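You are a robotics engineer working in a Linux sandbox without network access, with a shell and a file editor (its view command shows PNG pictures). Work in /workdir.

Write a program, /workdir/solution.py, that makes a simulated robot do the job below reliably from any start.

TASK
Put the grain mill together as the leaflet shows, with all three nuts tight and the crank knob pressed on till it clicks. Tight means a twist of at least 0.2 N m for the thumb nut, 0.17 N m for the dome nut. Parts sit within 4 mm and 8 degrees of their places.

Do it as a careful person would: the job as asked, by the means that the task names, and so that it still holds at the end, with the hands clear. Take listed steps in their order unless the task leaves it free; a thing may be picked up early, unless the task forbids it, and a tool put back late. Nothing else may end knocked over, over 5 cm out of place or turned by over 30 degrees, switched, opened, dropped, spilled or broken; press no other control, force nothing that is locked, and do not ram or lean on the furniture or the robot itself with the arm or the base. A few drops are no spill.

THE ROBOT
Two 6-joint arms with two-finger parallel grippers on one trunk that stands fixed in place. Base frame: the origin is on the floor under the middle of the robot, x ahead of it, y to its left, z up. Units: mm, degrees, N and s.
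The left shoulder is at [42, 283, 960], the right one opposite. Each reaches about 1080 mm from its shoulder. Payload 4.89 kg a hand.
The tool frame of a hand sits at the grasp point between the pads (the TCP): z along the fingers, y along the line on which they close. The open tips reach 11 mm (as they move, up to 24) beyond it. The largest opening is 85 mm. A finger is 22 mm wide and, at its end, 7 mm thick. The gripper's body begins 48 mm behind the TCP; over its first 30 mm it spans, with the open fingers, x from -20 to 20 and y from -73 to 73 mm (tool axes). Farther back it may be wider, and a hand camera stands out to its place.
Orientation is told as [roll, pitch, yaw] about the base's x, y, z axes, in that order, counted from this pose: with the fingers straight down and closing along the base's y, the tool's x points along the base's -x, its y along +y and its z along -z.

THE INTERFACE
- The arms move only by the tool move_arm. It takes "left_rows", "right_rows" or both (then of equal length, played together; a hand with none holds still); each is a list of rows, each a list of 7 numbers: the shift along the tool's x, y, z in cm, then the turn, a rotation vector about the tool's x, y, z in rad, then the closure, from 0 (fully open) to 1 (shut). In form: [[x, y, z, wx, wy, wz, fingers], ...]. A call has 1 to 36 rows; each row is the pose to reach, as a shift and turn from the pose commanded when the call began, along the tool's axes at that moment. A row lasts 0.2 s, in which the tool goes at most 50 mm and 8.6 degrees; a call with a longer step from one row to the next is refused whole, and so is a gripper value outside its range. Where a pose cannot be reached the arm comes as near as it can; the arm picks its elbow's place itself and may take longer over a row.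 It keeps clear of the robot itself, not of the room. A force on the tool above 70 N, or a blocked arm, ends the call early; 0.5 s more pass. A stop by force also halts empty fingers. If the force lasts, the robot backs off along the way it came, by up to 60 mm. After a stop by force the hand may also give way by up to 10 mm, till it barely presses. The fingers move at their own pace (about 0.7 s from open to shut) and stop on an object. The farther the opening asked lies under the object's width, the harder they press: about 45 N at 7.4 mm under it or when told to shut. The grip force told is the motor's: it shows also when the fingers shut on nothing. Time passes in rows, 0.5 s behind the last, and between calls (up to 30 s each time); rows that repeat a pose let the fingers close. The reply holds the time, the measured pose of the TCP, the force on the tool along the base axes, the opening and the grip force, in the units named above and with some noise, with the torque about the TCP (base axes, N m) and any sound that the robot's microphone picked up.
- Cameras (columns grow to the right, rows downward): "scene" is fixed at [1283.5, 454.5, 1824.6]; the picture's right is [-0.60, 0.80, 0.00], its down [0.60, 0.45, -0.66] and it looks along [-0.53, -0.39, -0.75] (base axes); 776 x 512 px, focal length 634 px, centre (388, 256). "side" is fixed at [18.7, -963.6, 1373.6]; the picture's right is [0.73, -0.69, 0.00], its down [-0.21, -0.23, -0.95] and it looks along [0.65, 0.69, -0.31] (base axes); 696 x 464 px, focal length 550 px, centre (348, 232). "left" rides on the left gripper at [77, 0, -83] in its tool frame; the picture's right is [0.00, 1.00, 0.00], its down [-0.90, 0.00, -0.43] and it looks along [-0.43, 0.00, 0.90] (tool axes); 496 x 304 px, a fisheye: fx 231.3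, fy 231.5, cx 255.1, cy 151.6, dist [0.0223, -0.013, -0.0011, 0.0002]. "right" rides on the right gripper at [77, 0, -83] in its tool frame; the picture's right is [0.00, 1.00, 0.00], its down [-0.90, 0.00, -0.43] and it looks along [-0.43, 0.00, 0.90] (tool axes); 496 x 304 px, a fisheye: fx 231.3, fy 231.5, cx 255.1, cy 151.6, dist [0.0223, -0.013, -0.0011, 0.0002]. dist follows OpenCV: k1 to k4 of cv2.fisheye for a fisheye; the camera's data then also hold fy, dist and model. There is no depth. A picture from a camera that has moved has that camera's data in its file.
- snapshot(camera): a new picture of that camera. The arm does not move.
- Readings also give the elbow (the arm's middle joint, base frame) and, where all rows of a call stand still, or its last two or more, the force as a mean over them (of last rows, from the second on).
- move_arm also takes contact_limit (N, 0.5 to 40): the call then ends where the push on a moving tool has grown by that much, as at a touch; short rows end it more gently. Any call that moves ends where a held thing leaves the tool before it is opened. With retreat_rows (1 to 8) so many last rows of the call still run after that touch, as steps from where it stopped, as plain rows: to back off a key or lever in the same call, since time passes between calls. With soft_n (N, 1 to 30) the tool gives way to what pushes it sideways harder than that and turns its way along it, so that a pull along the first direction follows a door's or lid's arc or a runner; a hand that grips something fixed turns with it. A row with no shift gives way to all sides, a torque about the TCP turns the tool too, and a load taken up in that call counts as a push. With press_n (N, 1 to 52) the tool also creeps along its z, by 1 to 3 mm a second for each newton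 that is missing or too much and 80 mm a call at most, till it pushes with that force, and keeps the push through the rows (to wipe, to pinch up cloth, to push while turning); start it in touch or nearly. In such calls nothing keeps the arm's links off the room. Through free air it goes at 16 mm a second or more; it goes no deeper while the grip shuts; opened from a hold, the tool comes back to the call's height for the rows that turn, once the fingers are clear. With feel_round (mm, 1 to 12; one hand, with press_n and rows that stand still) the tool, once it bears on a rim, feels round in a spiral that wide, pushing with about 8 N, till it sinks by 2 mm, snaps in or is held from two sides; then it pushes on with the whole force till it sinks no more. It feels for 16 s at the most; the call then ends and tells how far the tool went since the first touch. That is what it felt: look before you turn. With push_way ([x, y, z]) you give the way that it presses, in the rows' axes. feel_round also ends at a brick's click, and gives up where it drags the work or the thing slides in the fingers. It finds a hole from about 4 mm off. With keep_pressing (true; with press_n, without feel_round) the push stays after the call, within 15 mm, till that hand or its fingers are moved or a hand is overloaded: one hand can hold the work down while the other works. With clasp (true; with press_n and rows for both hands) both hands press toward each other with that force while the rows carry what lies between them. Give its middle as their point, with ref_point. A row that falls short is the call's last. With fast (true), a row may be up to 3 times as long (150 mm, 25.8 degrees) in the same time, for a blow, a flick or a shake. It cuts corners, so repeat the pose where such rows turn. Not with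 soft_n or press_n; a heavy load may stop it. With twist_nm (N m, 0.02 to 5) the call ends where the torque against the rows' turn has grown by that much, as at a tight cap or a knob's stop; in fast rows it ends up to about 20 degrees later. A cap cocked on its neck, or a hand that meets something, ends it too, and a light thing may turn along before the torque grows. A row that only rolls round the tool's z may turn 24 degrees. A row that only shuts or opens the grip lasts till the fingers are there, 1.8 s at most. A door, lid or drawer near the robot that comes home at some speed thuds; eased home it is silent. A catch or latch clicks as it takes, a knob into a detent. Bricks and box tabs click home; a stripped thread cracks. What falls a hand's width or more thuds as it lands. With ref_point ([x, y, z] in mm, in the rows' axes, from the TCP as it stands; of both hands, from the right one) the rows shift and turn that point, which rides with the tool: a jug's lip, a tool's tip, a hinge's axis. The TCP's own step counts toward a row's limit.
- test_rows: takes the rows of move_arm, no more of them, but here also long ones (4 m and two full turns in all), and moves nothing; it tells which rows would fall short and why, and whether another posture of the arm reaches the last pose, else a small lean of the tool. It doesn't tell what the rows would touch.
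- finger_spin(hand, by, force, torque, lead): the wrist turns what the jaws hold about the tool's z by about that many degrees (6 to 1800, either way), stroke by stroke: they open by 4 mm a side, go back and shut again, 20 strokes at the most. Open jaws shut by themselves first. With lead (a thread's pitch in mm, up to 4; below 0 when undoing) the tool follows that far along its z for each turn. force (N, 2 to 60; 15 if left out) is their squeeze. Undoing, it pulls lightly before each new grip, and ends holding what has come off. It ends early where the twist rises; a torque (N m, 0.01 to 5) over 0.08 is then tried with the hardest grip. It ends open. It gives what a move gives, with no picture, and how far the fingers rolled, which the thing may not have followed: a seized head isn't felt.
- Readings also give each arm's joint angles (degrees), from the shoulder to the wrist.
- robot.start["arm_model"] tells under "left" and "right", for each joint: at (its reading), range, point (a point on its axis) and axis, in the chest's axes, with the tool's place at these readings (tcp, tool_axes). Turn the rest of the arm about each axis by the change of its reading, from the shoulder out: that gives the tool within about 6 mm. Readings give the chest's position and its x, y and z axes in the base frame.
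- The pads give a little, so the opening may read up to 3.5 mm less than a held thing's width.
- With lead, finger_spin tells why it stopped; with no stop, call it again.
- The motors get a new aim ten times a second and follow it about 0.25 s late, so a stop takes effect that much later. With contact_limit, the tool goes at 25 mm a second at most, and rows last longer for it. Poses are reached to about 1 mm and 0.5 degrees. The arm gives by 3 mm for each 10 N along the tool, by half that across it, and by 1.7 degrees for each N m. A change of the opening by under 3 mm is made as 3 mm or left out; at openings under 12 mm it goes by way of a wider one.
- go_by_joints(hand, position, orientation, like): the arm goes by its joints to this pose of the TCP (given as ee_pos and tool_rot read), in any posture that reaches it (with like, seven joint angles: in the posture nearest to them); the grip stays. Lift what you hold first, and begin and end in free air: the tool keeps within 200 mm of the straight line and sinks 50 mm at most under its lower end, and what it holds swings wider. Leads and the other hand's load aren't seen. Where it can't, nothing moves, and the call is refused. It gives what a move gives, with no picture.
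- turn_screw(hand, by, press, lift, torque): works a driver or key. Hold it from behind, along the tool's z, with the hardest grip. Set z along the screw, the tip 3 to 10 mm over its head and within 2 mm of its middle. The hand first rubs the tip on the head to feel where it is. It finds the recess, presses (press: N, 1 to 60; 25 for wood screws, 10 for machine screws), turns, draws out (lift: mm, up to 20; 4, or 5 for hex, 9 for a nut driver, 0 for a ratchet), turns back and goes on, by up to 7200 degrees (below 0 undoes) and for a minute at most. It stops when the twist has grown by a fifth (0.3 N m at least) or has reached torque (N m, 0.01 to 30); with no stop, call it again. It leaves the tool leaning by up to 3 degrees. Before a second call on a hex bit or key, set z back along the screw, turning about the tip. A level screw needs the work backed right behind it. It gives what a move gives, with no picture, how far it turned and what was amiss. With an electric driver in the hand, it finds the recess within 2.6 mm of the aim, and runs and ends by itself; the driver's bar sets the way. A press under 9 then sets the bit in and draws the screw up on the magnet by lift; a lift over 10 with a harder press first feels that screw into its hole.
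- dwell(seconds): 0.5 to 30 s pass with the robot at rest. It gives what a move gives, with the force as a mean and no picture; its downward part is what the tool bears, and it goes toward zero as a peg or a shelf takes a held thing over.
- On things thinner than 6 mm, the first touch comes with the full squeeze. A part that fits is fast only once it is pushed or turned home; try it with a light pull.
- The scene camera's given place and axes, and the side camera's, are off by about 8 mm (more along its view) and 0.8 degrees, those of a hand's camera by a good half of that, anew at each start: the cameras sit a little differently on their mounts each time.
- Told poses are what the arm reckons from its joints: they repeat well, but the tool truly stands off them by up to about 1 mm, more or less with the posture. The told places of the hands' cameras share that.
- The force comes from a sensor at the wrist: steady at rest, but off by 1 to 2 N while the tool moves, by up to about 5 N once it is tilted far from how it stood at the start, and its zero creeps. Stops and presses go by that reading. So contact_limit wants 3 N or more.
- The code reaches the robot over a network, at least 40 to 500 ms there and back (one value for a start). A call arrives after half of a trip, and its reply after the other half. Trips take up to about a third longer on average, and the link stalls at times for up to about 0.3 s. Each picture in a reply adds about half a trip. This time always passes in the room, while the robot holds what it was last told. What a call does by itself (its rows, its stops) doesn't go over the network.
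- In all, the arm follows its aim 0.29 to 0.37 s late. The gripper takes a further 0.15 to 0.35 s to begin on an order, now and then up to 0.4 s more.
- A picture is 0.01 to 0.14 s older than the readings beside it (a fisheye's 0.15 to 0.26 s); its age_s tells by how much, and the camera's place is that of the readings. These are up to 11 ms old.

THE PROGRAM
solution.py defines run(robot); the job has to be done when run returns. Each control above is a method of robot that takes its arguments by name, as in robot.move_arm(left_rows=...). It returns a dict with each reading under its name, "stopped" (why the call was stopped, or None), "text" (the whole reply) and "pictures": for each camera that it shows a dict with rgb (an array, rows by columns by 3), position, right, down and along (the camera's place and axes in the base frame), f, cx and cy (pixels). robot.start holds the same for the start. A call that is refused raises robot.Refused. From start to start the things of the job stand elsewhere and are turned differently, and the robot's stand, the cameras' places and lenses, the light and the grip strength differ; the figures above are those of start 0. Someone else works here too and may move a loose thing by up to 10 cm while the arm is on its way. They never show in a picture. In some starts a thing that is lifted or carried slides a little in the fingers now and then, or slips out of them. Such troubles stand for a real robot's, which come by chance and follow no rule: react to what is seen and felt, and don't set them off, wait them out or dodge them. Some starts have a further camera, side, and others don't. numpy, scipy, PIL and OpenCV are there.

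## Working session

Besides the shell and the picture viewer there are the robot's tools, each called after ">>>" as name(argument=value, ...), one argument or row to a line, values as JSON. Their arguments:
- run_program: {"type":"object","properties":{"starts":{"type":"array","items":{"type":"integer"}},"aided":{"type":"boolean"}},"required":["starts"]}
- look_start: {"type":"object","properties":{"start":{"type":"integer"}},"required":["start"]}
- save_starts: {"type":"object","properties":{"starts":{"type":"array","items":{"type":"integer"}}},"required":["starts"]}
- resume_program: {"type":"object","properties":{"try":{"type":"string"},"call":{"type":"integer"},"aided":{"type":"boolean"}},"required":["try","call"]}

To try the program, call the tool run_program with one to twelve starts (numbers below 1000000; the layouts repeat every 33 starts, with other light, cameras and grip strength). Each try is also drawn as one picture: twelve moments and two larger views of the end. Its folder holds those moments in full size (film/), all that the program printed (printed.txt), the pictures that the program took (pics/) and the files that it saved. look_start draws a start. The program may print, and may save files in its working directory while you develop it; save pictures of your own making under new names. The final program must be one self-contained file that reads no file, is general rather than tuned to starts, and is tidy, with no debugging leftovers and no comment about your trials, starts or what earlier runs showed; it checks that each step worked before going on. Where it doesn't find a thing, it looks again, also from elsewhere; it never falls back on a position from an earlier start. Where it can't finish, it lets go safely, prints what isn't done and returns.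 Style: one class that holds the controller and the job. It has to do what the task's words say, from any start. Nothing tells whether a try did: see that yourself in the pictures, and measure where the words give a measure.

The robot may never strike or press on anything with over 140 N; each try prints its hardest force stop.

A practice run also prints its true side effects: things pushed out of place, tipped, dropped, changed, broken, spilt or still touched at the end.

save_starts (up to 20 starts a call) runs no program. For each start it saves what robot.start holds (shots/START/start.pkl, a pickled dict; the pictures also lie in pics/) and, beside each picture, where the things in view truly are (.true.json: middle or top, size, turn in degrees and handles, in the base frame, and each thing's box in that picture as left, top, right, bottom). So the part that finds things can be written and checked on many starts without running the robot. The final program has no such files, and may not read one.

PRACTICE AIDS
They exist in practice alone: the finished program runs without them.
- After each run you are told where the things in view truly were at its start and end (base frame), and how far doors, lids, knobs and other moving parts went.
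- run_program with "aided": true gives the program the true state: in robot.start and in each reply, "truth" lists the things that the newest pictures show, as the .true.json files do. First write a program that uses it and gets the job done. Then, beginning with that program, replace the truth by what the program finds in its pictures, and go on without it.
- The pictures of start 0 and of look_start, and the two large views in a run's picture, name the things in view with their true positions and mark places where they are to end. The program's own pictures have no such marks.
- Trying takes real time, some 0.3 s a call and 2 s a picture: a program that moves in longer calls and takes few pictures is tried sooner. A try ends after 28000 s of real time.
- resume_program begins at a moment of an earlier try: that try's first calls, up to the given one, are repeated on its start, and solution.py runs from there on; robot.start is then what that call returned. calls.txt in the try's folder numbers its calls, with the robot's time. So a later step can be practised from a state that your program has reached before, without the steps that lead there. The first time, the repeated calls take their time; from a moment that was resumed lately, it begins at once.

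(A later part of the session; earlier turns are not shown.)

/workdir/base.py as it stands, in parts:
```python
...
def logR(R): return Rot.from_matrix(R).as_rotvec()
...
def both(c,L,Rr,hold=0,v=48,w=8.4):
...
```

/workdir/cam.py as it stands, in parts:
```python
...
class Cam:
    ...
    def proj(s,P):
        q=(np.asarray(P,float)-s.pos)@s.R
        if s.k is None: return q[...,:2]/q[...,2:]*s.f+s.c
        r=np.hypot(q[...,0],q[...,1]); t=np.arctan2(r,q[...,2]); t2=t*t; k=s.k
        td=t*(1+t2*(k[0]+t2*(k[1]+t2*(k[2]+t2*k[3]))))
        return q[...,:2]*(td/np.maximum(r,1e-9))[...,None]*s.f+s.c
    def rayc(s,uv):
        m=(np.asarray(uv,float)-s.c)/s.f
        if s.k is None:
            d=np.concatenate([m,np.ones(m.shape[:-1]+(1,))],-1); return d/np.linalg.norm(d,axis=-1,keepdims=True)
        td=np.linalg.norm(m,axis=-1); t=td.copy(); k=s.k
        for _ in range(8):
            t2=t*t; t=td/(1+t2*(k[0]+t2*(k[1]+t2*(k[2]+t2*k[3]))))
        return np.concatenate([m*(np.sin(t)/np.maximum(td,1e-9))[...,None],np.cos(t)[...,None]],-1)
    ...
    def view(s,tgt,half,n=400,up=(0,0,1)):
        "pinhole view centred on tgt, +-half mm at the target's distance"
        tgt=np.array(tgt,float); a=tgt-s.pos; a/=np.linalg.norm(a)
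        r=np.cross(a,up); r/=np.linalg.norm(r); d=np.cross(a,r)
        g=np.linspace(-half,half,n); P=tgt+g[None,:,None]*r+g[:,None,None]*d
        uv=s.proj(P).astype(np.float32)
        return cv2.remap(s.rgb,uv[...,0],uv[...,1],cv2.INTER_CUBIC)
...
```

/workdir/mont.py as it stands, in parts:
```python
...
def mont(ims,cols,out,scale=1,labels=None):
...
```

>>> run_program(
  starts=[1,2,11,12,18,32],
  aided=true,
)

```text
start 1: the program ran to its end; ended at 34 s after 28 calls; force stops 0; side effects: none; picture: runs/006_start1/film.png
truly, at the start (base frame, mm): mill body middle [657.0, -74.0, 1013.0], turned 3.0 degrees; bed stone middle [609.0, 442.0, 932.0], turned 33.0 degrees; mill spring middle [775.0, -390.0, 933.0], turned -90.0 degrees; runner stone middle [645.0, 267.0, 934.0], turned -94.0 degrees; mill spindle middle [760.0, 214.0, 1011.0], turned -94.0 degrees; feed cone middle [808.0, -335.0, 931.0], turned -17.0 degrees; stone casing middle [749.0, 315.0, 948.0], turned -94.0 degrees; grain hopper middle [759.0, 445.0, 951.0], turned -94.0 degrees; mill bridge middle [700.0, -213.0, 938.0], turned 0.0 degrees; bronze bushing middle [675.0, -340.0, 932.0], turned -90.0 degrees; nylon collar middle [823.0, -203.0, 925.0], turned -96.0 degrees; mill crank middle [690.0, -270.0, 948.0], turned 0.0 degrees; flour tray middle [693.0, 114.0, 946.0], turned -94.0 degrees; thumb nut middle [590.0, -324.0, 924.0], turned 143.0 degrees; thumb nut middle [728.0, -377.0, 930.0], turned -92.0 degrees; dome nut middle [721.0, -329.0, 933.0], turned 11.0 degrees
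truly, at the end (base frame, mm): mill body middle [657.0, -74.0, 1013.0], turned 3.0 degrees; bed stone middle [609.0, 442.0, 932.0], turned 33.0 degrees; mill spring middle [775.0, -390.0, 933.0], turned -90.0 degrees; runner stone middle [645.0, 267.0, 934.0], turned -94.0 degrees; mill spindle middle [760.0, 214.0, 1011.0], turned -94.0 degrees; feed cone middle [808.0, -335.0, 931.0], turned -17.0 degrees; stone casing middle [749.0, 315.0, 948.0], turned -94.0 degrees; grain hopper middle [759.0, 445.0, 951.0], turned -94.0 degrees; mill bridge middle [700.0, -213.0, 938.0], turned 0.0 degrees; bronze bushing middle [675.0, -340.0, 932.0], turned -90.0 degrees; nylon collar middle [823.0, -203.0, 925.0], turned -96.0 degrees; mill crank middle [690.0, -270.0, 948.0], turned 0.0 degrees; flour tray middle [693.0, 114.0, 946.0], turned -94.0 degrees; thumb nut middle [590.0, -324.0, 924.0], turned 143.0 degrees; thumb nut middle [728.0, -377.0, 930.0], turned -92.0 degrees; dome nut middle [721.0, -329.0, 933.0], turned 11.0 degrees
short [np.float64(22.778498633579897), np.float64(11.02225022397872)] None out the tool's z of: [180.0, -160.0]
right joints allow a turn about the tool's z of: [170.0, -170.0]
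chest position: [-0.2, 0.0, 959.9]
chest axes: [[1.0, 0.0, 0.0], [0.0, 1.0, 0.0], [0.0, 0.0, 1.0]]

start 2: the program ran to its end; ended at 23 s after 28 calls; force stops 0; side effects: none; picture: runs/006_start2/film.png
truly, at the start (base frame, mm): mill body middle [677.0, 61.0, 1013.0], turned 86.0 degrees; bed stone middle [572.0, 586.0, 933.0], turned 44.0 degrees; mill spring middle [773.0, -144.0, 927.0], turned -91.0 degrees; runner stone middle [749.0, 236.0, 934.0], turned -103.0 degrees; mill spindle middle [736.0, 363.0, 1011.0], turned -90.0 degrees; feed cone middle [725.0, -190.0, 934.0], turned -90.0 degrees; stone casing middle [639.0, 415.0, 948.0], turned -81.0 degrees; grain hopper middle [716.0, 593.0, 951.0], turned -90.0 degrees; mill bridge middle [650.0, -63.0, 938.0], turned 0.0 degrees; bronze bushing middle [675.0, -231.0, 932.0], turned -137.0 degrees; nylon collar middle [625.0, -240.0, 933.0], turned -90.0 degrees; mill crank middle [640.0, -120.0, 948.0], turned 0.0 degrees; flour tray middle [619.0, 255.0, 946.0], turned 12.0 degrees; thumb nut middle [540.0, -168.0, 924.0], turned 48.0 degrees; thumb nut middle [575.0, -242.0, 930.0], turned -90.0 degrees; dome nut middle [748.0, -247.0, 933.0], turned -59.0 degrees
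truly, at the end (base frame, mm): mill body middle [677.0, 61.0, 1013.0], turned 86.0 degrees; bed stone middle [572.0, 586.0, 933.0], turned 44.0 degrees; mill spring middle [773.0, -144.0, 927.0], turned -91.0 degrees; runner stone middle [749.0, 236.0, 934.0], turned -103.0 degrees; mill spindle middle [736.0, 363.0, 1011.0], turned -90.0 degrees; feed cone middle [725.0, -190.0, 934.0], turned -90.0 degrees; stone casing middle [639.0, 415.0, 948.0], turned -81.0 degrees; grain hopper middle [716.0, 593.0, 951.0], turned -90.0 degrees; mill bridge middle [650.0, -63.0, 938.0], turned 0.0 degrees; bronze bushing middle [675.0, -231.0, 932.0], turned -137.0 degrees; nylon collar middle [625.0, -240.0, 933.0], turned -90.0 degrees; mill crank middle [640.0, -120.0, 948.0], turned 0.0 degrees; flour tray middle [619.0, 255.0, 946.0], turned 12.0 degrees; thumb nut middle [540.0, -168.0, 924.0], turned 48.0 degrees; thumb nut middle [575.0, -242.0, 930.0], turned -90.0 degrees; dome nut middle [748.0, -247.0, 933.0], turned -59.0 degrees
short [np.float64(21.536248512682032), np.float64(10.562196741208695)] None  z of: [180.0, -170.0]
right joints allow a turn about the tool's z of: [170.0, -170.0]
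chest position: [0.6, -0.1, 960.1]
chest axes: [[1.0, 0.0, -0.0004], [0.0, 1.0, 0.0002], [0.0004, -0.0002, 1.0]]
short [np.float64(0.883176086632831), np.float64(2.08326666559999)] None bout the tool's z of: [150.0, -190.0]
right joints allow a turn about the tool's z of: [150.0, -190.0]
chest position: [0.1, 0.1, 960.1]
chest axes: [[1.0, 0.0, 0.0], [0.0, 1.0, 0.0], [0.0, 0.0, 1.0]]
short [np.float64(0.9848857801795805), np.float64(2.211334438749587)] None e tool's z of: [150.0, -190.0]
right joints allow a turn about the tool's z of: [150.0, -190.0]
chest position: [0.1, 0.1, 960.1]
chest axes: [[1.0, 0.0, 0.0001], [0.0, 1.0, 0.0], [-0.0001, 0.0, 1.0]]
short [np.float64(2.024845673131653), np.float64(2.2737634001803992)] None  [150.0, -200.0]
right joints allow a turn about the tool's z of: [170.0, -180.0]
chest position: [0.4, 0.2, 960.1]
chest axes: [[1.0, -0.0001, -0.0002], [0.0001, 1.0, -0.0001], [0.0002, 0.0001, 1.0]]
short [np.float64(2.179449471770243), np.float64(1.5588457268119722)] None z of: [150.0, -190.0]
right joints allow a turn about the tool's z of: [160.0, -180.0]
chest position: [-0.2, -0.0, 960.1]
chest axes: [[1.0, 0.0, 0.0003], [0.0, 1.0, 0.0001], [-0.0003, -0.0001, 1.0]]

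start 11: the program ran to its end; ended at 24 s after 28 calls; force stops 0; side effects: none; picture: runs/006_start11/film.png
truly, at the start (base frame, mm): mill body middle [709.0, -85.0, 1013.0], turned -95.0 degrees; bed stone middle [606.0, 420.0, 933.0], turned 93.0 degrees; mill spring middle [775.0, -390.0, 933.0], turned -90.0 degrees; runner stone middle [628.0, 263.0, 934.0], turned 53.0 degrees; mill spindle middle [767.0, 205.0, 1011.0], turned -89.0 degrees; feed cone middle [810.0, -218.0, 931.0], turned 163.0 degrees; stone casing middle [767.0, 324.0, 948.0], turned 120.0 degrees; grain hopper middle [751.0, 481.0, 951.0], turned -97.0 degrees; mill bridge middle [700.0, -213.0, 938.0], turned 0.0 degrees; bronze bushing middle [675.0, -340.0, 932.0], turned -90.0 degrees; nylon collar middle [675.0, -390.0, 933.0], turned -90.0 degrees; mill crank middle [585.0, -205.0, 933.0], turned 89.0 degrees; flour tray middle [699.0, 97.0, 946.0], turned 110.0 degrees; thumb nut middle [590.0, -359.0, 926.0], turned -60.0 degrees; thumb nut middle [606.0, -409.0, 930.0], turned 88.0 degrees; dome nut middle [775.0, -286.0, 933.0], turned 154.0 degrees
truly, at the end (base frame, mm): mill body middle [709.0, -85.0, 1013.0], turned -95.0 degrees; bed stone middle [606.0, 420.0, 933.0], turned 93.0 degrees; mill spring middle [775.0, -390.0, 933.0], turned -90.0 degrees; runner stone middle [628.0, 263.0, 934.0], turned 53.0 degrees; mill spindle middle [767.0, 205.0, 1011.0], turned -89.0 degrees; feed cone middle [810.0, -218.0, 931.0], turned 163.0 degrees; stone casing middle [767.0, 324.0, 948.0], turned 120.0 degrees; grain hopper middle [751.0, 481.0, 951.0], turned -97.0 degrees; mill bridge middle [700.0, -213.0, 938.0], turned 0.0 degrees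; bronze bushing middle [675.0, -340.0, 932.0], turned -90.0 degrees; nylon collar middle [675.0, -390.0, 933.0], turned -90.0 degrees; mill crank middle [585.0, -205.0, 933.0], turned 89.0 degrees; flour tray middle [699.0, 97.0, 946.0], turned 110.0 degrees; thumb nut middle [590.0, -359.0, 926.0], turned -60.0 degrees; thumb nut middle [606.0, -409.0, 930.0], turned 88.0 degrees; dome nut middle [775.0, -286.0, 933.0], turned 154.0 degrees
short [np.float64(22.209232314512814), np.float64(10.562670116973214)] None tool's z of: [180.0, -170.0]
right joints allow a turn about the tool's z of: [170.0, -170.0]
chest position: [-0.1, -0.2, 960.1]
chest axes: [[1.0, 0.0001, 0.0], [-0.0001, 1.0, 0.0], [0.0, 0.0, 1.0]]

start 12: the program ran to its end; ended at 22 s after 28 calls; force stops 0; side effects: none; picture: runs/006_start12/film.png
truly, at the start (base frame, mm): mill body middle [649.0, -80.0, 1013.0], turned -170.0 degrees; bed stone middle [716.0, 135.0, 933.0], turned -177.0 degrees; mill spring middle [725.0, -390.0, 933.0], turned -90.0 degrees; runner stone middle [592.0, 250.0, 934.0], turned -90.0 degrees; mill spindle middle [710.0, 205.0, 1011.0], turned -90.0 degrees; feed cone middle [725.0, -340.0, 934.0], turned -90.0 degrees; stone casing middle [736.0, 296.0, 948.0], turned -90.0 degrees; grain hopper middle [611.0, 484.0, 951.0], turned 82.0 degrees; mill bridge middle [650.0, -213.0, 938.0], turned 0.0 degrees; bronze bushing middle [613.0, -319.0, 932.0], turned -133.0 degrees; nylon collar middle [553.0, -407.0, 933.0], turned 115.0 degrees; mill crank middle [714.0, -273.0, 944.0], turned 18.0 degrees; flour tray middle [588.0, 113.0, 946.0], turned -11.0 degrees; thumb nut middle [536.0, -294.0, 928.0], turned -91.0 degrees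; thumb nut middle [556.0, -361.0, 930.0], turned 44.0 degrees; dome nut middle [630.0, -277.0, 933.0], turned 92.0 degrees
truly, at the end (base frame, mm): mill body middle [649.0, -80.0, 1013.0], turned -170.0 degrees; bed stone middle [716.0, 135.0, 933.0], turned -177.0 degrees; mill spring middle [725.0, -390.0, 933.0], turned -90.0 degrees; runner stone middle [592.0, 250.0, 934.0], turned -90.0 degrees; mill spindle middle [710.0, 205.0, 1011.0], turned -90.0 degrees; feed cone middle [725.0, -340.0, 934.0], turned -90.0 degrees; stone casing middle [736.0, 296.0, 948.0], turned -90.0 degrees; grain hopper middle [611.0, 484.0, 951.0], turned 82.0 degrees; mill bridge middle [650.0, -213.0, 938.0], turned 0.0 degrees; bronze bushing middle [613.0, -319.0, 932.0], turned -133.0 degrees; nylon collar middle [553.0, -407.0, 933.0], turned 115.0 degrees; mill crank middle [714.0, -273.0, 944.0], turned 18.0 degrees; flour tray middle [588.0, 113.0, 946.0], turned -11.0 degrees; thumb nut middle [536.0, -294.0, 928.0], turned -91.0 degrees; thumb nut middle [556.0, -361.0, 930.0], turned 44.0 degrees; dome nut middle [630.0, -277.0, 933.0], turned 92.0 degrees
short [np.float64(22.4029015977842), np.float64(10.623088063270453)] None out the tool's z of: [180.0, -170.0]
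right joints allow a turn about the tool's z of: [170.0, -170.0]
chest position: [0.2, -0.0, 960.0]
chest axes: [[1.0, 0.0, 0.0], [0.0, 1.0, 0.0], [0.0, 0.0, 1.0]]

start 18: the program ran to its end; ended at 35 s after 28 calls; force stops 0; side effects: none; picture: runs/006_start18/film.png
truly, at the start (base frame, mm): mill body middle [664.0, -24.0, 1013.0], turned -95.0 degrees; bed stone middle [573.0, 489.0, 933.0], turned 91.0 degrees; mill spring middle [675.0, -344.0, 933.0], turned 153.0 degrees; runner stone middle [561.0, 361.0, 934.0], turned 30.0 degrees; mill spindle middle [710.0, 253.0, 1011.0], turned -91.0 degrees; feed cone middle [743.0, -253.0, 934.0], turned 131.0 degrees; stone casing middle [693.0, 353.0, 948.0], turned -91.0 degrees; grain hopper middle [694.0, 483.0, 951.0], turned -91.0 degrees; mill bridge middle [650.0, -163.0, 938.0], turned 0.0 degrees; bronze bushing middle [604.0, -323.0, 932.0], turned 154.0 degrees; nylon collar middle [773.0, -318.0, 925.0], turned -87.0 degrees; mill crank middle [640.0, -220.0, 948.0], turned 0.0 degrees; flour tray middle [650.0, 148.0, 946.0], turned -91.0 degrees; thumb nut middle [542.0, -253.0, 926.0], turned -44.0 degrees; thumb nut middle [544.0, -368.0, 926.0], turned 131.0 degrees; dome nut middle [538.0, -179.0, 929.0], turned -125.0 degrees
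truly, at the end (base frame, mm): mill body middle [664.0, -24.0, 1013.0], turned -95.0 degrees; bed stone middle [573.0, 489.0, 933.0], turned 91.0 degrees; mill spring middle [675.0, -344.0, 933.0], turned 153.0 degrees; runner stone middle [561.0, 361.0, 934.0], turned 30.0 degrees; mill spindle middle [710.0, 253.0, 1011.0], turned -91.0 degrees; feed cone middle [743.0, -253.0, 934.0], turned 131.0 degrees; stone casing middle [693.0, 353.0, 948.0], turned -91.0 degrees; grain hopper middle [694.0, 483.0, 951.0], turned -91.0 degrees; mill bridge middle [650.0, -163.0, 938.0], turned 0.0 degrees; bronze bushing middle [604.0, -323.0, 932.0], turned 154.0 degrees; nylon collar middle [773.0, -318.0, 925.0], turned -87.0 degrees; mill crank middle [640.0, -220.0, 948.0], turned 0.0 degrees; flour tray middle [650.0, 148.0, 946.0], turned -91.0 degrees; thumb nut middle [542.0, -253.0, 926.0], turned -44.0 degrees; thumb nut middle [544.0, -368.0, 926.0], turned 131.0 degrees; dome nut middle [538.0, -179.0, 929.0], turned -125.0 degrees
short [np.float64(22.100904958847252), np.float64(10.61225706435718)] None  tool's z of: [180.0, -160.0]
right joints allow a turn about the tool's z of: [170.0, -170.0]
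chest position: [-0.3, 0.1, 960.1]
chest axes: [[1.0, 0.0, 0.0001], [0.0, 1.0, 0.0], [-0.0001, 0.0, 1.0]]

start 32: the program ran to its end; ended at 19 s after 28 calls; force stops 0; side effects: none; picture: runs/006_start32/film.png
truly, at the start (base frame, mm): mill body middle [632.0, -39.0, 1013.0], turned -90.0 degrees; bed stone middle [566.0, 510.0, 933.0], turned 0.0 degrees; mill spring middle [749.0, -333.0, 933.0], turned 91.0 degrees; runner stone middle [621.0, 205.0, 934.0], turned 169.0 degrees; mill spindle middle [710.0, 252.0, 1011.0], turned -90.0 degrees; feed cone middle [758.0, -272.0, 931.0], turned 30.0 degrees; stone casing middle [610.0, 392.0, 948.0], turned 117.0 degrees; grain hopper middle [695.0, 549.0, 950.0], turned -60.0 degrees; mill bridge middle [650.0, -163.0, 938.0], turned 0.0 degrees; bronze bushing middle [771.0, -185.0, 927.0], turned 85.0 degrees; nylon collar middle [625.0, -340.0, 933.0], turned -90.0 degrees; mill crank middle [640.0, -220.0, 948.0], turned 0.0 degrees; flour tray middle [735.0, 140.0, 946.0], turned 3.0 degrees; thumb nut middle [608.0, -274.0, 930.0], turned -15.0 degrees; thumb nut middle [554.0, -232.0, 930.0], turned -76.0 degrees; dome nut middle [708.0, -331.0, 933.0], turned 0.0 degrees
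truly, at the end (base frame, mm): mill body middle [632.0, -39.0, 1013.0], turned -90.0 degrees; bed stone middle [566.0, 510.0, 933.0], turned 0.0 degrees; mill spring middle [749.0, -333.0, 933.0], turned 91.0 degrees; runner stone middle [621.0, 205.0, 934.0], turned 169.0 degrees; mill spindle middle [710.0, 252.0, 1011.0], turned -90.0 degrees; feed cone middle [758.0, -272.0, 931.0], turned 30.0 degrees; stone casing middle [610.0, 392.0, 948.0], turned 117.0 degrees; grain hopper middle [695.0, 549.0, 950.0], turned -60.0 degrees; mill bridge middle [650.0, -163.0, 938.0], turned 0.0 degrees; bronze bushing middle [771.0, -185.0, 927.0], turned 85.0 degrees; nylon collar middle [625.0, -340.0, 933.0], turned -90.0 degrees; mill crank middle [640.0, -220.0, 948.0], turned 0.0 degrees; flour tray middle [735.0, 140.0, 946.0], turned 3.0 degrees; thumb nut middle [608.0, -274.0, 930.0], turned -15.0 degrees; thumb nut middle [554.0, -232.0, 930.0], turned -76.0 degrees; dome nut middle [708.0, -331.0, 933.0], turned 0.0 degrees
short [np.float64(22.07396656697656), np.float64(10.16366075781751)] None z of: [180.0, -170.0]
right joints allow a turn about the tool's z of: [170.0, -170.0]
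chest position: [-0.0, -0.2, 959.7]
chest axes: [[1.0, 0.0001, 0.0], [-0.0001, 1.0, 0.0001], [0.0, -0.0001, 1.0]]
short [np.float64(1.0049875621121027), np.float64(2.102379604162928)] None tool's z of: [150.0, -190.0]
right joints allow a turn about the tool's z of: [180.0, -170.0]
chest position: [-0.1, -0.1, 959.7]
chest axes: [[1.0, 0.0, 0.0001], [0.0, 1.0, 0.0], [-0.0001, 0.0, 1.0]]
```

```bash
ls -ld --time-style=full-iso /workdir/runs/*/solution.py /workdir/runs/*/log.pkl
```

```text
-rw-r--r-- 1 agent agent  5917175 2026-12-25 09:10:10.321539194 +0000 /workdir/runs/004_start0/log.pkl
-rw-r--r-- 1 agent agent     3075 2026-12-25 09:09:23.026894847 +0000 /workdir/runs/004_start0/solution.py
-rw-r--r-- 1 agent agent 12745102 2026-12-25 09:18:50.013561113 +0000 /workdir/runs/005_start0/log.pkl
-rw-r--r-- 1 agent agent     3982 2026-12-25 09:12:53.242005345 +0000 /workdir/runs/005_start0/solution.py
-rw-r--r-- 1 agent agent  8197262 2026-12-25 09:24:21.353575089 +0000 /workdir/runs/006_start1/log.pkl
-rw-r--r-- 1 agent agent     3995 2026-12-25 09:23:37.758359818 +0000 /workdir/runs/006_start1/solution.py
-rw-r--r-- 1 agent agent  8197262 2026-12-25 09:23:28.737572870 +0000 /workdir/runs/006_start11/log.pkl
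-rw-r--r-- 1 agent agent     3995 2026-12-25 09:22:46.499944185 +0000 /workdir/runs/006_start11/solution.py
-rw-r--r-- 1 agent agent  8197262 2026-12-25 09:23:19.913572497 +0000 /workdir/runs/006_start12/log.pkl
-rw-r--r-- 1 agent agent     3995 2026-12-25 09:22:38.180904195 +0000 /workdir/runs/006_start12/solution.py
-rw-r--r-- 1 agent agent  8197262 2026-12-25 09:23:31.722186931 +0000 /workdir/runs/006_start18/log.pkl
-rw-r--r-- 1 agent agent     3995 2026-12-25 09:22:38.824259425 +0000 /workdir/runs/006_start18/solution.py
-rw-r--r-- 1 agent agent  8197262 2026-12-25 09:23:21.749572575 +0000 /workdir/runs/006_start2/log.pkl
-rw-r--r-- 1 agent agent     3995 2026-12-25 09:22:39.177361908 +0000 /workdir/runs/006_start2/solution.py
-rw-r--r-- 1 agent agent  8197262 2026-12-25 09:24:10.033574611 +0000 /workdir/runs/006_start32/log.pkl
-rw-r--r-- 1 agent agent     3995 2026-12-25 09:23:37.372980313 +0000 /workdir/runs/006_start32/solution.py
```

```bash
cd /workdir; cat > ds.py <<'E'
import pickle,glob,numpy as np
from cam import *; from mont import *
T0=pickle.load(open('truth0.pkl','rb'))
def load(run): return pickle.load(open(f'runs/{run}/log.pkl','rb'))
def best(L,P,k=2):
    "views that show P closest, clear of the fingers"
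    out=[]
    for n,r in L:
        c=Cam(pic(r)); u=c.proj(P); d=np.linalg.norm(c.pos-P)
        if 40<u[0]<456 and 20<u[1]<(260 if 200<u[0]<310 else 175): out.append((d,len(out),c))
    return [c for d,_,c in sorted(out)[:k]]
E
python3 -c "
from ds import *
o=[];lab=[]
for s in (1,2,11,12,18,32):
    L=load(f'006_start{s}')
    for t in T0[s]:
        if t['tilt']:
            for c in best(L,np.array(t['centre'])):
                o.append(c.view(t['centre'],max(t['size'])*0.5+16,190,up=(-1,0,0))[...,::-1]); lab.append(f'{s} {t[\"name\"][-6:]} t{t[\"tilt\"]} y{t[\"yaw\"]:.0f}')
mont(o,8,'/tmp/a.png',1,lab)
o=[]
for s in (1,2,11,12,18,32):
    L=load(f'006_start{s}')
    o.append(bgr(pic(L[3][1])))
mont(o,3,'/tmp/b.png',1)
"
```

```text
(no output)
```

View /tmp/a.png

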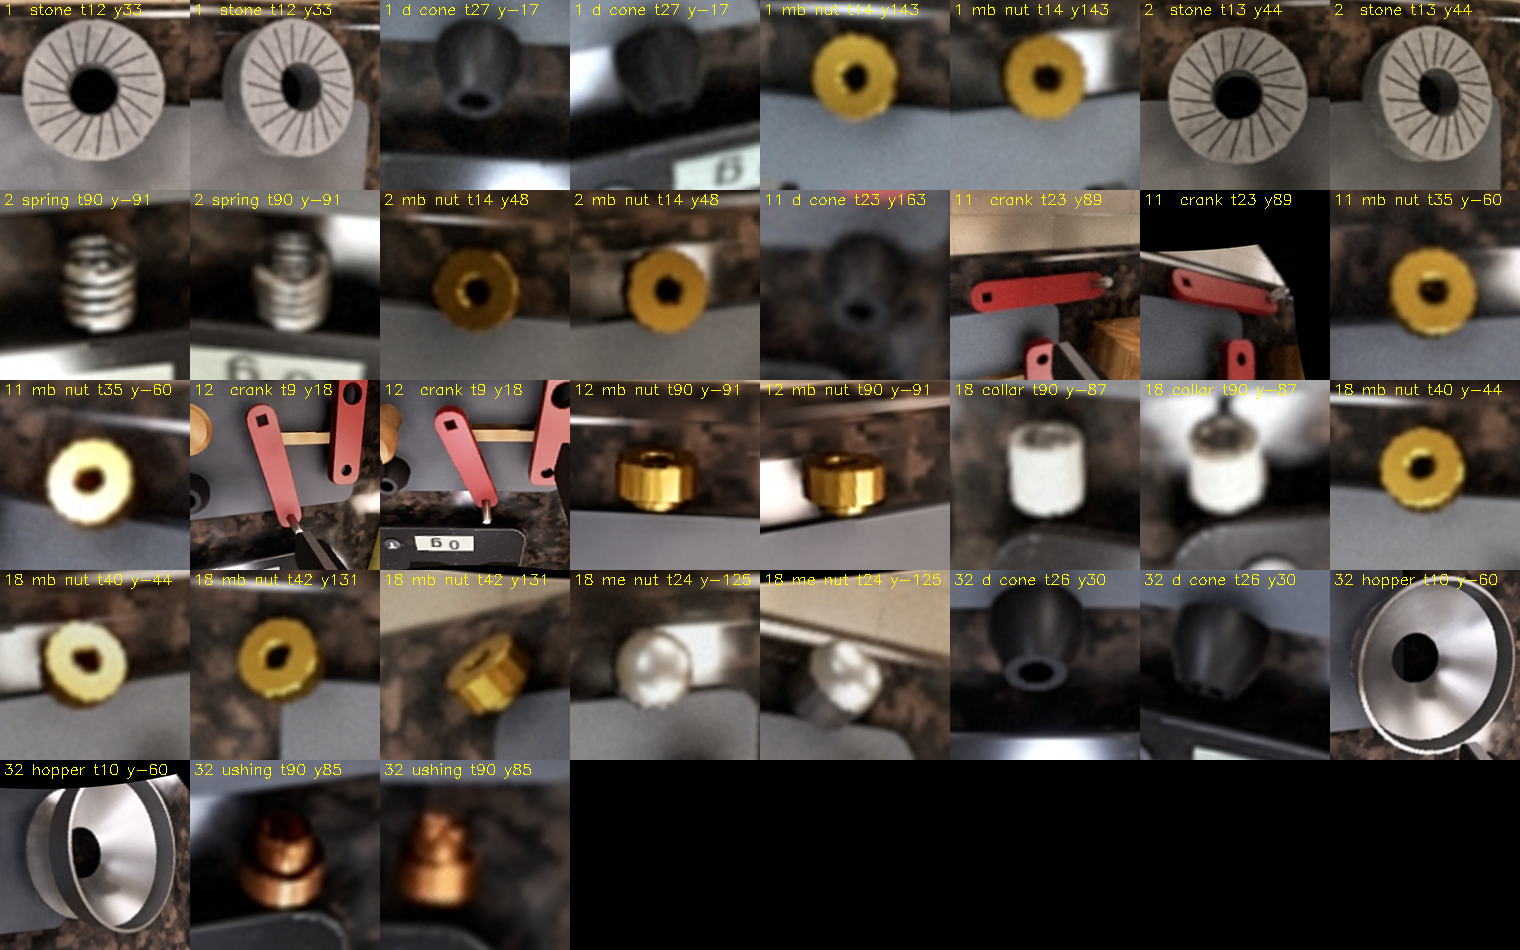

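View /tmp/b.png

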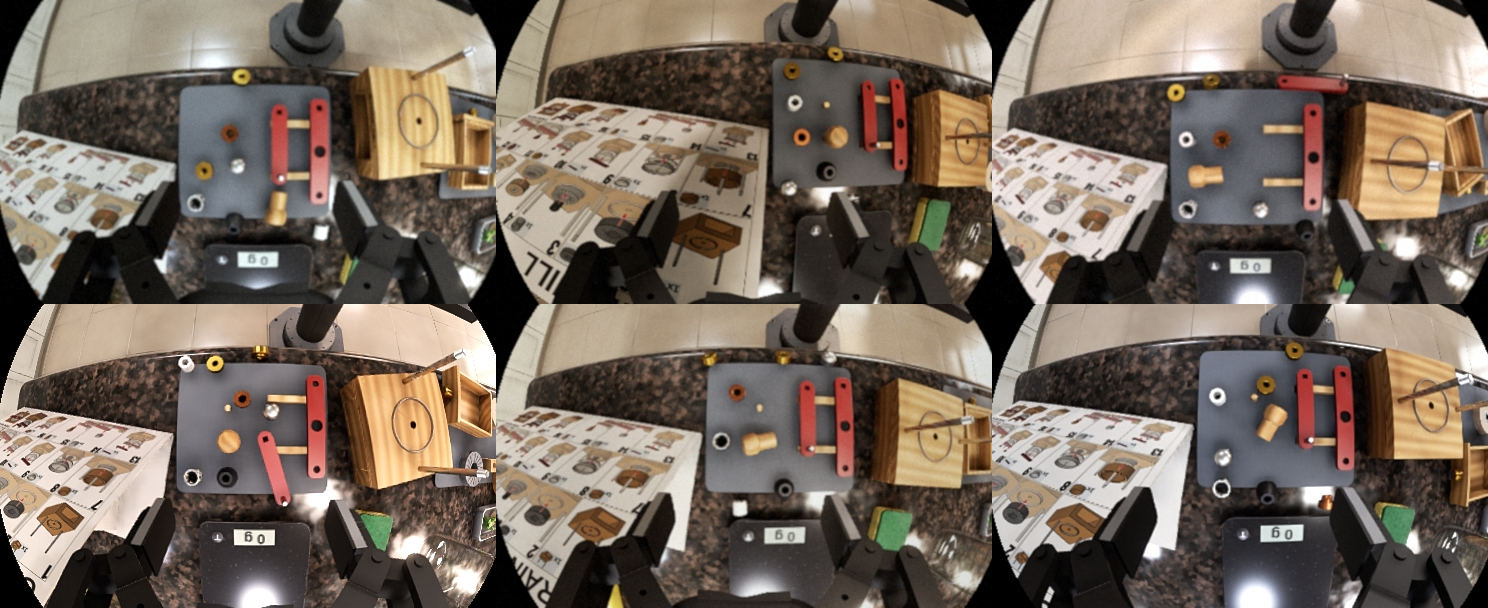

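```bash
cd /workdir; python3 -c "
from ds import *; from base import *
for s in (1,2):
  L=load(f'006_start{s}')
  for n,r in L[:12]:
    h=list(r['pictures'])[0]; c=Cam(pic(r)); p,R=r['ee']
    print(s,h,np.round(R.T@(c.pos-p),1),np.round(np.degrees(logR(R.T@c.R@CAMR.T)),2),pic(r)['age_s'],pic(r)['f'],pic(r)['cx'],pic(r)['cy'])
  print(pic(r)['dist'], pic(r)['position'],pic(r)['right'])
"
```

```text
1 left [ 77.1  -0.8 -84.4] [-0.05 -0.03 -0.01] 0.162 231.3 255.1 151.6
1 right [ 77.4  -0.3 -82.3] [-0.03 -0.02  0.02] 0.254 231.3 255.1 151.6
1 left [ 77.5  -0.6 -84.1] [ 0.03 -0.01 -0.01] 0.175 231.3 255.1 151.6
1 right [ 77.   -0.3 -82.2] [-0.03 -0.04 -0.02] 0.238 231.3 255.1 151.6
1 left [ 76.5  -1.  -84.5] [-0.38  0.06 -0.09] 0.194 231.3 255.1 151.6
1 right [ 77.7  -0.6 -81.9] [-0.12 -0.04  0.17] 0.243 231.3 255.1 151.6
1 left [ 77.1  -0.8 -84.4] [-0.1   0.03  0.1 ] 0.185 231.3 255.1 151.6
1 right [ 77.4  -0.4 -82.3] [ 0.   -0.03  0.07] 0.231 231.3 255.1 151.6
1 left [ 77.4  -1.1 -84.1] [ 0.02  0.01 -0.01] 0.166 231.3 255.1 151.6
1 right [ 77.7  -0.5 -82.3] [ 0.   -0.07 -0.01] 0.255 231.3 255.1 151.6
1 left [ 77.4  -1.3 -84.1] [-0.07 -0.03 -0.03] 0.169 231.3 255.1 151.6
1 right [ 77.6   0.2 -82.3] [ 0.1  -0.07 -0.02] 0.231 231.3 255.1 151.6
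[ 0.0223 -0.013  -0.0011  0.0002] [ 529.8 -383.1 1098.4] [-0.0022  1.     -0.    ]
2 left [ 76.8   0.6 -83.4] [-0.02  0.04  0.01] 0.212 231.3 255.1 151.6
2 right [ 76.8   0.2 -83. ] [-0.01 -0.02 -0.02] 0.228 231.3 255.1 151.6
2 left [ 78.7   0.9 -84.1] [-0.09  0.01  0.08] 0.221 231.3 255.1 151.6
2 right [ 78.3   0.8 -83.8] [-0.07 -0.14  0.  ] 0.228 231.3 255.1 151.6
2 left [ 77.1   0.2 -83.6] [-0.06  0.02  0.01] 0.198 231.3 255.1 151.6
2 right [ 76.1  -0.  -82.7] [-0.03  0.02 -0.03] 0.204 231.3 255.1 151.6
2 left [ 76.4   0.6 -83.9] [-0.04 -0.06  0.07] 0.211 231.3 255.1 151.6
2 right [ 77.   -0.1 -82.4] [ 0.01  0.03 -0.01] 0.224 231.3 255.1 151.6
2 left [ 76.4   0.3 -83.9] [-0.04 -0.02 -0.  ] 0.208 231.3 255.1 151.6
2 right [ 76.7   0.3 -82.8] [-0.06  0.07 -0.02] 0.214 231.3 255.1 151.6
2 left [ 76.6   0.6 -83.9] [-0.16 -0.    0.03] 0.219 231.3 255.1 151.6
2 right [ 76.6   1.2 -82.7] [0.15 0.06 0.04] 0.236 231.3 255.1 151.6
[ 0.0223 -0.013  -0.0011  0.0002] [ 481.6 -232.6 1098.1] [0.001  1.     0.0042]
```

```bash
cd /workdir; cat > calib.py <<'E'
import numpy as np, cv2
from cam import Cam
from scipy.optimize import least_squares
from scipy.spatial.transform import Rotation as Rot
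def fingermask():
    m=np.full((304,496),255,np.uint8)
    cv2.fillPoly(m,[np.array([(135,176),(186,176),(196,225),(196,280),(314,280),(314,225),(322,176),(372,176),(410,225),(470,250),(496,304),(0,304),(40,250),(100,225)])],0)
    yy,xx=np.mgrid[:304,:496]; m[np.hypot(xx-252,yy-151)>238]=0
    return m
FM=fingermask()
def corrected(p,x):
    c=Cam(p); return Cam(p,c.pos+c.R@x[:3],c.R@Rot.from_rotvec(x[3:6]/1000).as_matrix())
def calibrate(pics,Z=915.,verbose=False,free_z=False):
    x=np.zeros(7); S=1.0
    gx,gy=np.meshgrid(np.arange(480,1100,S),np.arange(-600,800,S),indexing='ij')
    for it,(rad,) in enumerate(((14,),(4,))):
        G=np.stack([gx,gy,np.full_like(gx,Z+x[6])],-1)
        cams=[corrected(p,x) for p in pics]; maps=[]
        for c in cams:
            uv=c.proj(G).astype(np.float32)
            g=np.sqrt(c.rgb.astype(np.float32).mean(2))
            im=cv2.remap(g,uv[...,0],uv[...,1],cv2.INTER_CUBIC); ok=cv2.remap(FM,uv[...,0],uv[...,1],cv2.INTER_NEAREST)>0
            d=G-c.pos; ok&=(np.hypot(d[...,0],d[...,1])<1.15*-d[...,2])
            im=cv2.GaussianBlur(im,(0,0),1.0)-cv2.GaussianBlur(im,(0,0),5)
            maps.append((im,cv2.erode(ok.astype(np.uint8),np.ones((41,41)))>0))
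        M=[]; h=16
        for i in range(len(cams)):
            for j in range(i):
                (a,ma),(b,mb)=maps[i],maps[j]; both=ma&mb
                for u,v in np.argwhere(both[32:-32:20,32:-32:20])*20+32:
                    t=a[u-h:u+h+1,v-h:v+h+1]
                    s=cv2.matchTemplate(b[u-h-rad:u+h+rad+1,v-h-rad:v+h+rad+1],t,cv2.TM_CCOEFF_NORMED)
                    k,l=np.unravel_index(s.argmax(),s.shape)
                    if s[k,l]<0.75 or min(k,l)==0 or max(k,l)==2*rad: continue
                    cu=2*s[k,l]-s[k-1,l]-s[k+1,l]; cv=2*s[k,l]-s[k,l-1]-s[k,l+1]
                    if min(cu,cv)<0.04: continue
                    off=np.array([k-rad+(s[k+1,l]-s[k-1,l])/2/cu,l-rad+(s[k,l+1]-s[k,l-1])/2/cv,0])*S
                    M.append((i,j,cams[i].rayc(cams[i].proj(G[u,v])),cams[j].rayc(cams[j].proj(G[u,v]+off))))
        told=[Cam(p) for p in pics]; P=np.array([c.pos for c in told]); Rs=np.array([c.R for c in told])
        I=np.array([m[0] for m in M]); J=np.array([m[1] for m in M]); A=np.array([m[2] for m in M]); B=np.array([m[3] for m in M])
        def res(x,raw=False):
            Q=Rot.from_rotvec(x[3:6]/1000).as_matrix()
            def hit(I,A):
                o=P[I]+Rs[I]@x[:3]; d=np.einsum('nij,nj->ni',Rs[I],A@Q.T); return o+d*((Z+x[6]-o[:,2])/d[:,2])[:,None]
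            e=(hit(I,A)-hit(J,B))[:,:2]
            return e if raw else np.r_[e.ravel(),x[:3]/20,x[3:6]/40,x[6]*(0.02 if free_z else 10)]
        for fs in (3,0.5): x=least_squares(res,x,loss='cauchy',f_scale=fs).x
        e=res(x,True); n=np.linalg.norm(e,axis=1)
        if verbose and it:
            print(len(M),np.round(x,2),'med',np.round(np.median(n),2),'inl',(n<1).sum())
            if verbose>1:
              for i in range(len(cams)):
                for j in range(i):
                    k=(I==i)&(J==j)&(n<2.5)
                    if k.sum()>8: print('   ',i,j,k.sum(),np.round(np.median(e[k],0),2),np.round(e[k].std(0),2))
    return x
E
cat > t.py <<'E'
from ds import *; from calib import *; import time
CAL={}
for s in (1,2,11,12,18,32):
    L=load(f'006_start{s}')
    for h in('left','right'):
        P=[pic(r) for n,r in L if h in r['pictures']]
        t=time.time(); print(s,h)
        calibrate(P[:4],verbose=1); CAL[s,h]=calibrate(P,verbose=2 if s==1 else 1); calibrate(P,verbose=1,free_z=True)
pickle.dump(CAL,open('cal006.pkl','wb'))
E
python3 t.py
```

```text
1 left
114 [ 1.69  2.38  8.25  0.67 -7.75  5.    0.01] med 0.18 inl 109
330 [ 1.08  0.4   5.73 -6.14 -7.8   2.42  2.  ] med 0.26 inl 300
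    1 0 13 [0.15 0.15] [0.72 0.25]
    2 1 10 [ 0.12 -0.07] [0.18 0.28]
    3 1 10 [ 0.11 -0.3 ] [0.29 0.46]
    3 2 77 [-0.04 -0.13] [0.27 0.27]
    4 0 9 [0.3  0.05] [0.25 0.29]
    5 2 27 [-0.11  0.03] [0.39 0.35]
    5 3 30 [0.01 0.09] [0.29 0.59]
    6 2 51 [0.13 0.04] [0.31 0.54]
    6 3 32 [0.05 0.23] [0.18 0.17]
    8 2 13 [0.05 0.13] [0.22 0.23]
330 [ 1.07  0.41  5.68 -6.15 -7.82  2.38  2.05] med 0.25 inl 300
1 right
57 [  3.58  -3.07  21.4  -16.39 -22.66  26.38   0.  ] med 0.77 inl 38
201 [ 0.36  7.78 -2.99  2.91 -7.05 -0.84 20.18] med 1.58 inl 56
    2 0 11 [0.26 0.49] [0.98 1.29]
    2 1 12 [ 0.28 -1.02] [0.46 1.35]
    6 0 11 [ 0.32 -0.2 ] [0.71 0.9 ]
    7 0 21 [-1.14 -0.12] [1.05 0.92]
    7 1 13 [0.88 0.04] [0.83 0.53]
    7 2 12 [0.45 0.23] [0.46 1.19]
    8 1 15 [ 0.11 -0.32] [0.91 0.55]
    8 2 10 [-0.41  0.22] [0.66 0.92]
201 [ 0.36  7.8  -3.01  2.95 -7.06 -0.84 20.2 ] med 1.58 inl 56
2 left
127 [-2.49  0.23 -3.05  2.42 -2.04  9.8   5.97] med 0.3 inl 111
394 [-3.47 -1.85 -3.61 -2.48  0.25 10.2   5.8 ] med 0.64 inl 273
394 [-3.48 -1.85 -3.62 -2.48  0.25 10.2   5.81] med 0.64 inl 273
2 right
187 [ 0.92  3.08 -6.28  7.66 -4.54 -1.64  2.24] med 0.42 inl 150
516 [-0.3  -0.13 -7.51 -1.94 -1.15 -0.61  1.41] med 0.59 inl 370
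515 [-0.3  -0.12 -7.51 -1.93 -1.15 -0.61  1.42] med 0.59 inl 369
11 left
123 [-2.68 -0.12 -3.27  3.63  1.85 -3.32  4.77] med 0.17 inl 114
307 [-2.77 -1.95 -3.31 -1.01  2.33 -2.68  4.59] med 0.72 inl 186
306 [-2.74 -1.95 -3.37 -1.04  2.22 -2.72  4.61] med 0.74 inl 187
11 right
61 [ 0.56 -8.05 -0.12 -7.2  -3.76  3.72  0.  ] med 0.4 inl 42
192 [-0.74 -3.84  0.51  2.14 -3.6   2.48  0.36] med 0.55 inl 143
191 [-0.73 -3.71  0.45  2.26 -3.7   2.48  0.46] med 0.55 inl 144
12 left
129 [ 2.31  2.62 -0.82 15.07  0.11  3.23  0.  ] med 0.16 inl 127
470 [ 1.940e+00  1.070e+00 -4.700e-01  1.127e+01  1.230e+00  3.260e+00
  1.000e-02] med 0.33 inl 380
474 [ 1.82  1.3  -1.14 11.41  1.07  2.58  0.64] med 0.32 inl 384
12 right
106 [-0.33 19.96  0.8  63.5   7.69  8.38  7.08] med 1.49 inl 35
276 [ 2.59 -3.63 -3.97 -2.07  0.64 -4.93 19.77] med 1.43 inl 91
278 [ 2.7  -3.54 -3.95 -1.93  0.58 -5.07 19.78] med 1.46 inl 93
18 left
106 [-3.230e+00  9.100e-01  1.227e+01  5.400e-01  6.370e+00  5.020e+00
  1.000e-02] med 0.15 inl 100
320 [-2.33  0.61 11.23 -0.5   3.58  7.83  0.  ] med 0.24 inl 280
319 [-2.39  0.61 11.06 -0.62  3.58  7.87  0.16] med 0.23 inl 280
18 right
120 [ 3.39  1.31 -8.27  2.64 -7.99 -8.03 -0.6 ] med 0.27 inl 101
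378 [ 2.62  0.9  -8.06  1.87 -6.42 -7.58 -0.59] med 0.33 inl 298
377 [ 2.62  0.89 -8.03  1.85 -6.42 -7.58 -0.62] med 0.32 inl 297
32 left
71 [-1.4   5.9  -0.86  1.63  2.15  2.64  7.31] med 0.25 inl 62
253 [-1.86  2.6   2.29 -5.66  3.35  0.44  6.41] med 0.94 inl 132
253 [-1.87  2.61  2.25 -5.67  3.35  0.4   6.45] med 0.94 inl 133
32 right
59 [-7.270e+00 -8.810e+00  2.167e+01 -2.642e+01  1.145e+01 -1.009e+01
  2.000e-02] med 0.32 inl 44
192 [ 0.87  5.71 11.56 -9.97  0.   -4.17  2.03] med 0.53 inl 116
192 [ 8.700e-01  5.720e+00  1.155e+01 -9.940e+00 -1.000e-02 -4.150e+00
  2.050e+00] med 0.54 inl 116
```

```bash
cd /workdir; python3 - <<'E'
s=open('calib.py').read()
old=s[s.index("            return e if raw"):s.index("        e=res(x,True)")]
new='''            return e
        for fs in (4,2,1,1,.5,.5,.5,.5):
            e=res(x); w=np.repeat(1/(1+(e**2).sum(1)/fs**2)**2,2)
            Jm=np.array([(res(x+np.eye(7)[k]*.1)-e).ravel()*10 for k in range(7)]).T
            pr=np.diag([1/20]*3+[1/30]*3+[.02 if free_z else 100])**2
            x=x-np.linalg.solve(Jm.T@(Jm*w[:,None])+pr,Jm.T@(e.ravel()*w)+pr@x)
'''
s=s.replace(old,new).replace("enumerate(((14,),(4,)))","enumerate(((14,),(6,),(3,)))").replace("verbose and it","verbose and it==2")
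open('calib.py','w').write(s)
E
cat > t.py <<'E'
from ds import *; from calib import *; import time
np.set_printoptions(suppress=True)
CAL={}
for s in (1,2,11,12,18,32):
    L=load(f'006_start{s}')
    for h in('left','right'):
        P=[pic(r) for n,r in L if h in r['pictures']]
        t=time.time(); print(s,h)
        calibrate(P[:4],verbose=1); CAL[s,h]=calibrate(P,verbose=2 if s==11 else 1); calibrate(P,verbose=1,free_z=True)
pickle.dump(CAL,open('cal006.pkl','wb'))
E
python3 t.py
```

```text
1 left
112 [ 1.64  2.21  8.33  0.26 -7.55  5.24  0.  ] med 0.16 inl 108
316 [ 1.54  0.22  7.81 -5.22 -7.16  2.34  0.  ] med 0.24 inl 278
318 [ 1.02  0.41  5.63 -6.26 -7.68  2.29  2.13] med 0.26 inl 297
1 right
70 [  1.14   6.52  -3.48   0.31 -12.08   5.42  -0.  ] med 0.25 inl 55
249 [ 0.25  6.77 -3.75  1.3  -6.86 -0.13 -0.  ] med 0.45 inl 193
227 [-0.45  4.72 -4.08  1.1  -5.85 -1.42 -0.54] med 0.24 inl 179
2 left
94 [-0.53 -1.07  2.91  3.35 -1.73  9.57  0.  ] med 0.39 inl 54
334 [-2.19 -2.12  2.7   1.21  2.23  9.83  0.  ] med 0.66 inl 215
379 [-4.03 -1.94 -3.3  -2.61  1.34 10.51  5.71] med 0.58 inl 267
2 right
176 [  1.3   -4.62  -6.57 -12.48  -4.29  -1.43   0.  ] med 0.46 inl 148
475 [-0.58 -0.82 -6.41 -3.49 -0.92  0.08  0.  ] med 0.61 inl 348
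487 [-0.37 -0.26 -7.62 -2.29 -0.89 -0.6   1.31] med 0.55 inl 373
11 left
113 [-0.92 -0.44  1.39  6.29  1.04  2.78  0.  ] med 0.14 inl 94
288 [ 0.54 -1.79 -0.48  2.09 -2.99  2.19  0.  ] med 0.63 inl 162
    1 0 13 [-1.91  0.68] [0.21 0.73]
    2 1 11 [-0.01 -0.09] [0.09 0.3 ]
    3 1 9 [ 0.05 -0.18] [0.14 0.18]
    3 2 75 [-0.1  0. ] [0.21 0.12]
    5 1 9 [0.72 1.45] [0.17 0.42]
    5 2 29 [0.77 1.65] [0.18 0.24]
    5 3 36 [0.69 1.65] [0.62 0.98]
    6 2 42 [ 0.15 -0.06] [0.4  0.35]
    6 3 18 [0.17 0.04] [0.28 0.27]
289 [ 0.7  -2.33  1.1   1.75 -2.29  4.04 -1.35] med 0.62 inl 166
11 right
60 [  2.27  -5.49  -0.76  -4.92 -12.23   1.22   0.  ] med 0.34 inl 51
179 [-5.64 -5.75  0.13  3.05 -2.37  0.2   0.  ] med 0.29 inl 146
    1 0 38 [-0.05 -0.03] [0.29 0.51]
    3 0 10 [ 0.91 -0.2 ] [0.3  0.49]
    6 0 36 [-0.07  0.03] [0.59 0.43]
    6 1 31 [0.   0.06] [0.15 0.3 ]
    8 1 9 [0.28 0.25] [0.56 0.43]
182 [-4.6  -5.42 -0.08  3.06 -2.46  0.78  0.26] med 0.26 inl 150
12 left
128 [ 2.04  2.46 -0.62 14.71  0.77  3.14  0.  ] med 0.16 inl 126
463 [ 1.98  1.   -0.48 10.95  1.16  3.11  0.  ] med 0.32 inl 380
463 [ 1.74  1.4  -1.66 11.2   0.92  1.89  1.1 ] med 0.3 inl 387
12 right
104 [ 4.21 -1.21 -4.38  1.12 -2.41 -8.88  0.  ] med 0.18 inl 95
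296 [ 2.87 -2.03 -4.29 -0.25  0.57 -7.35  0.  ] med 0.37 inl 234
297 [ 2.87 -1.95 -4.43 -0.12  0.54 -7.31  0.14] med 0.36 inl 234
18 left
98 [-2.17  1.02  4.99 -1.04  4.32  1.57  0.  ] med 0.11 inl 96
304 [-2.41  0.6  11.15 -0.54  3.74  8.37  0.  ] med 0.21 inl 278
305 [-2.49  0.61 10.94 -0.68  3.75  8.41  0.2 ] med 0.21 inl 280
18 right
117 [ 3.34  3.31 -7.99  8.22 -7.62 -7.91 -0.  ] med 0.27 inl 91
364 [ 2.7   1.21 -8.63  2.41 -6.36 -7.58 -0.  ] med 0.4 inl 299
362 [ 2.6   0.82 -7.96  1.73 -6.4  -7.58 -0.79] med 0.31 inl 297
32 left
50 [ 3.4   3.01  4.8  -1.54 -5.41  8.79  0.  ] med 0.06 inl 48
199 [ 1.23  1.94  9.77 -2.89  0.6   1.78 -0.  ] med 0.87 inl 109
228 [-2.19  3.24  2.73 -3.75  4.75  0.74  6.05] med 0.92 inl 125
32 right
53 [ -7.59  -6.16  21.05 -20.9    7.92 -17.87   0.  ] med 0.15 inl 44
166 [  0.63   4.39  12.77 -12.54   2.16  -9.35   0.  ] med 0.65 inl 113
188 [ 3.13  7.05 11.97 -9.51 -1.45 -1.91  2.03] med 0.41 inl 126
```

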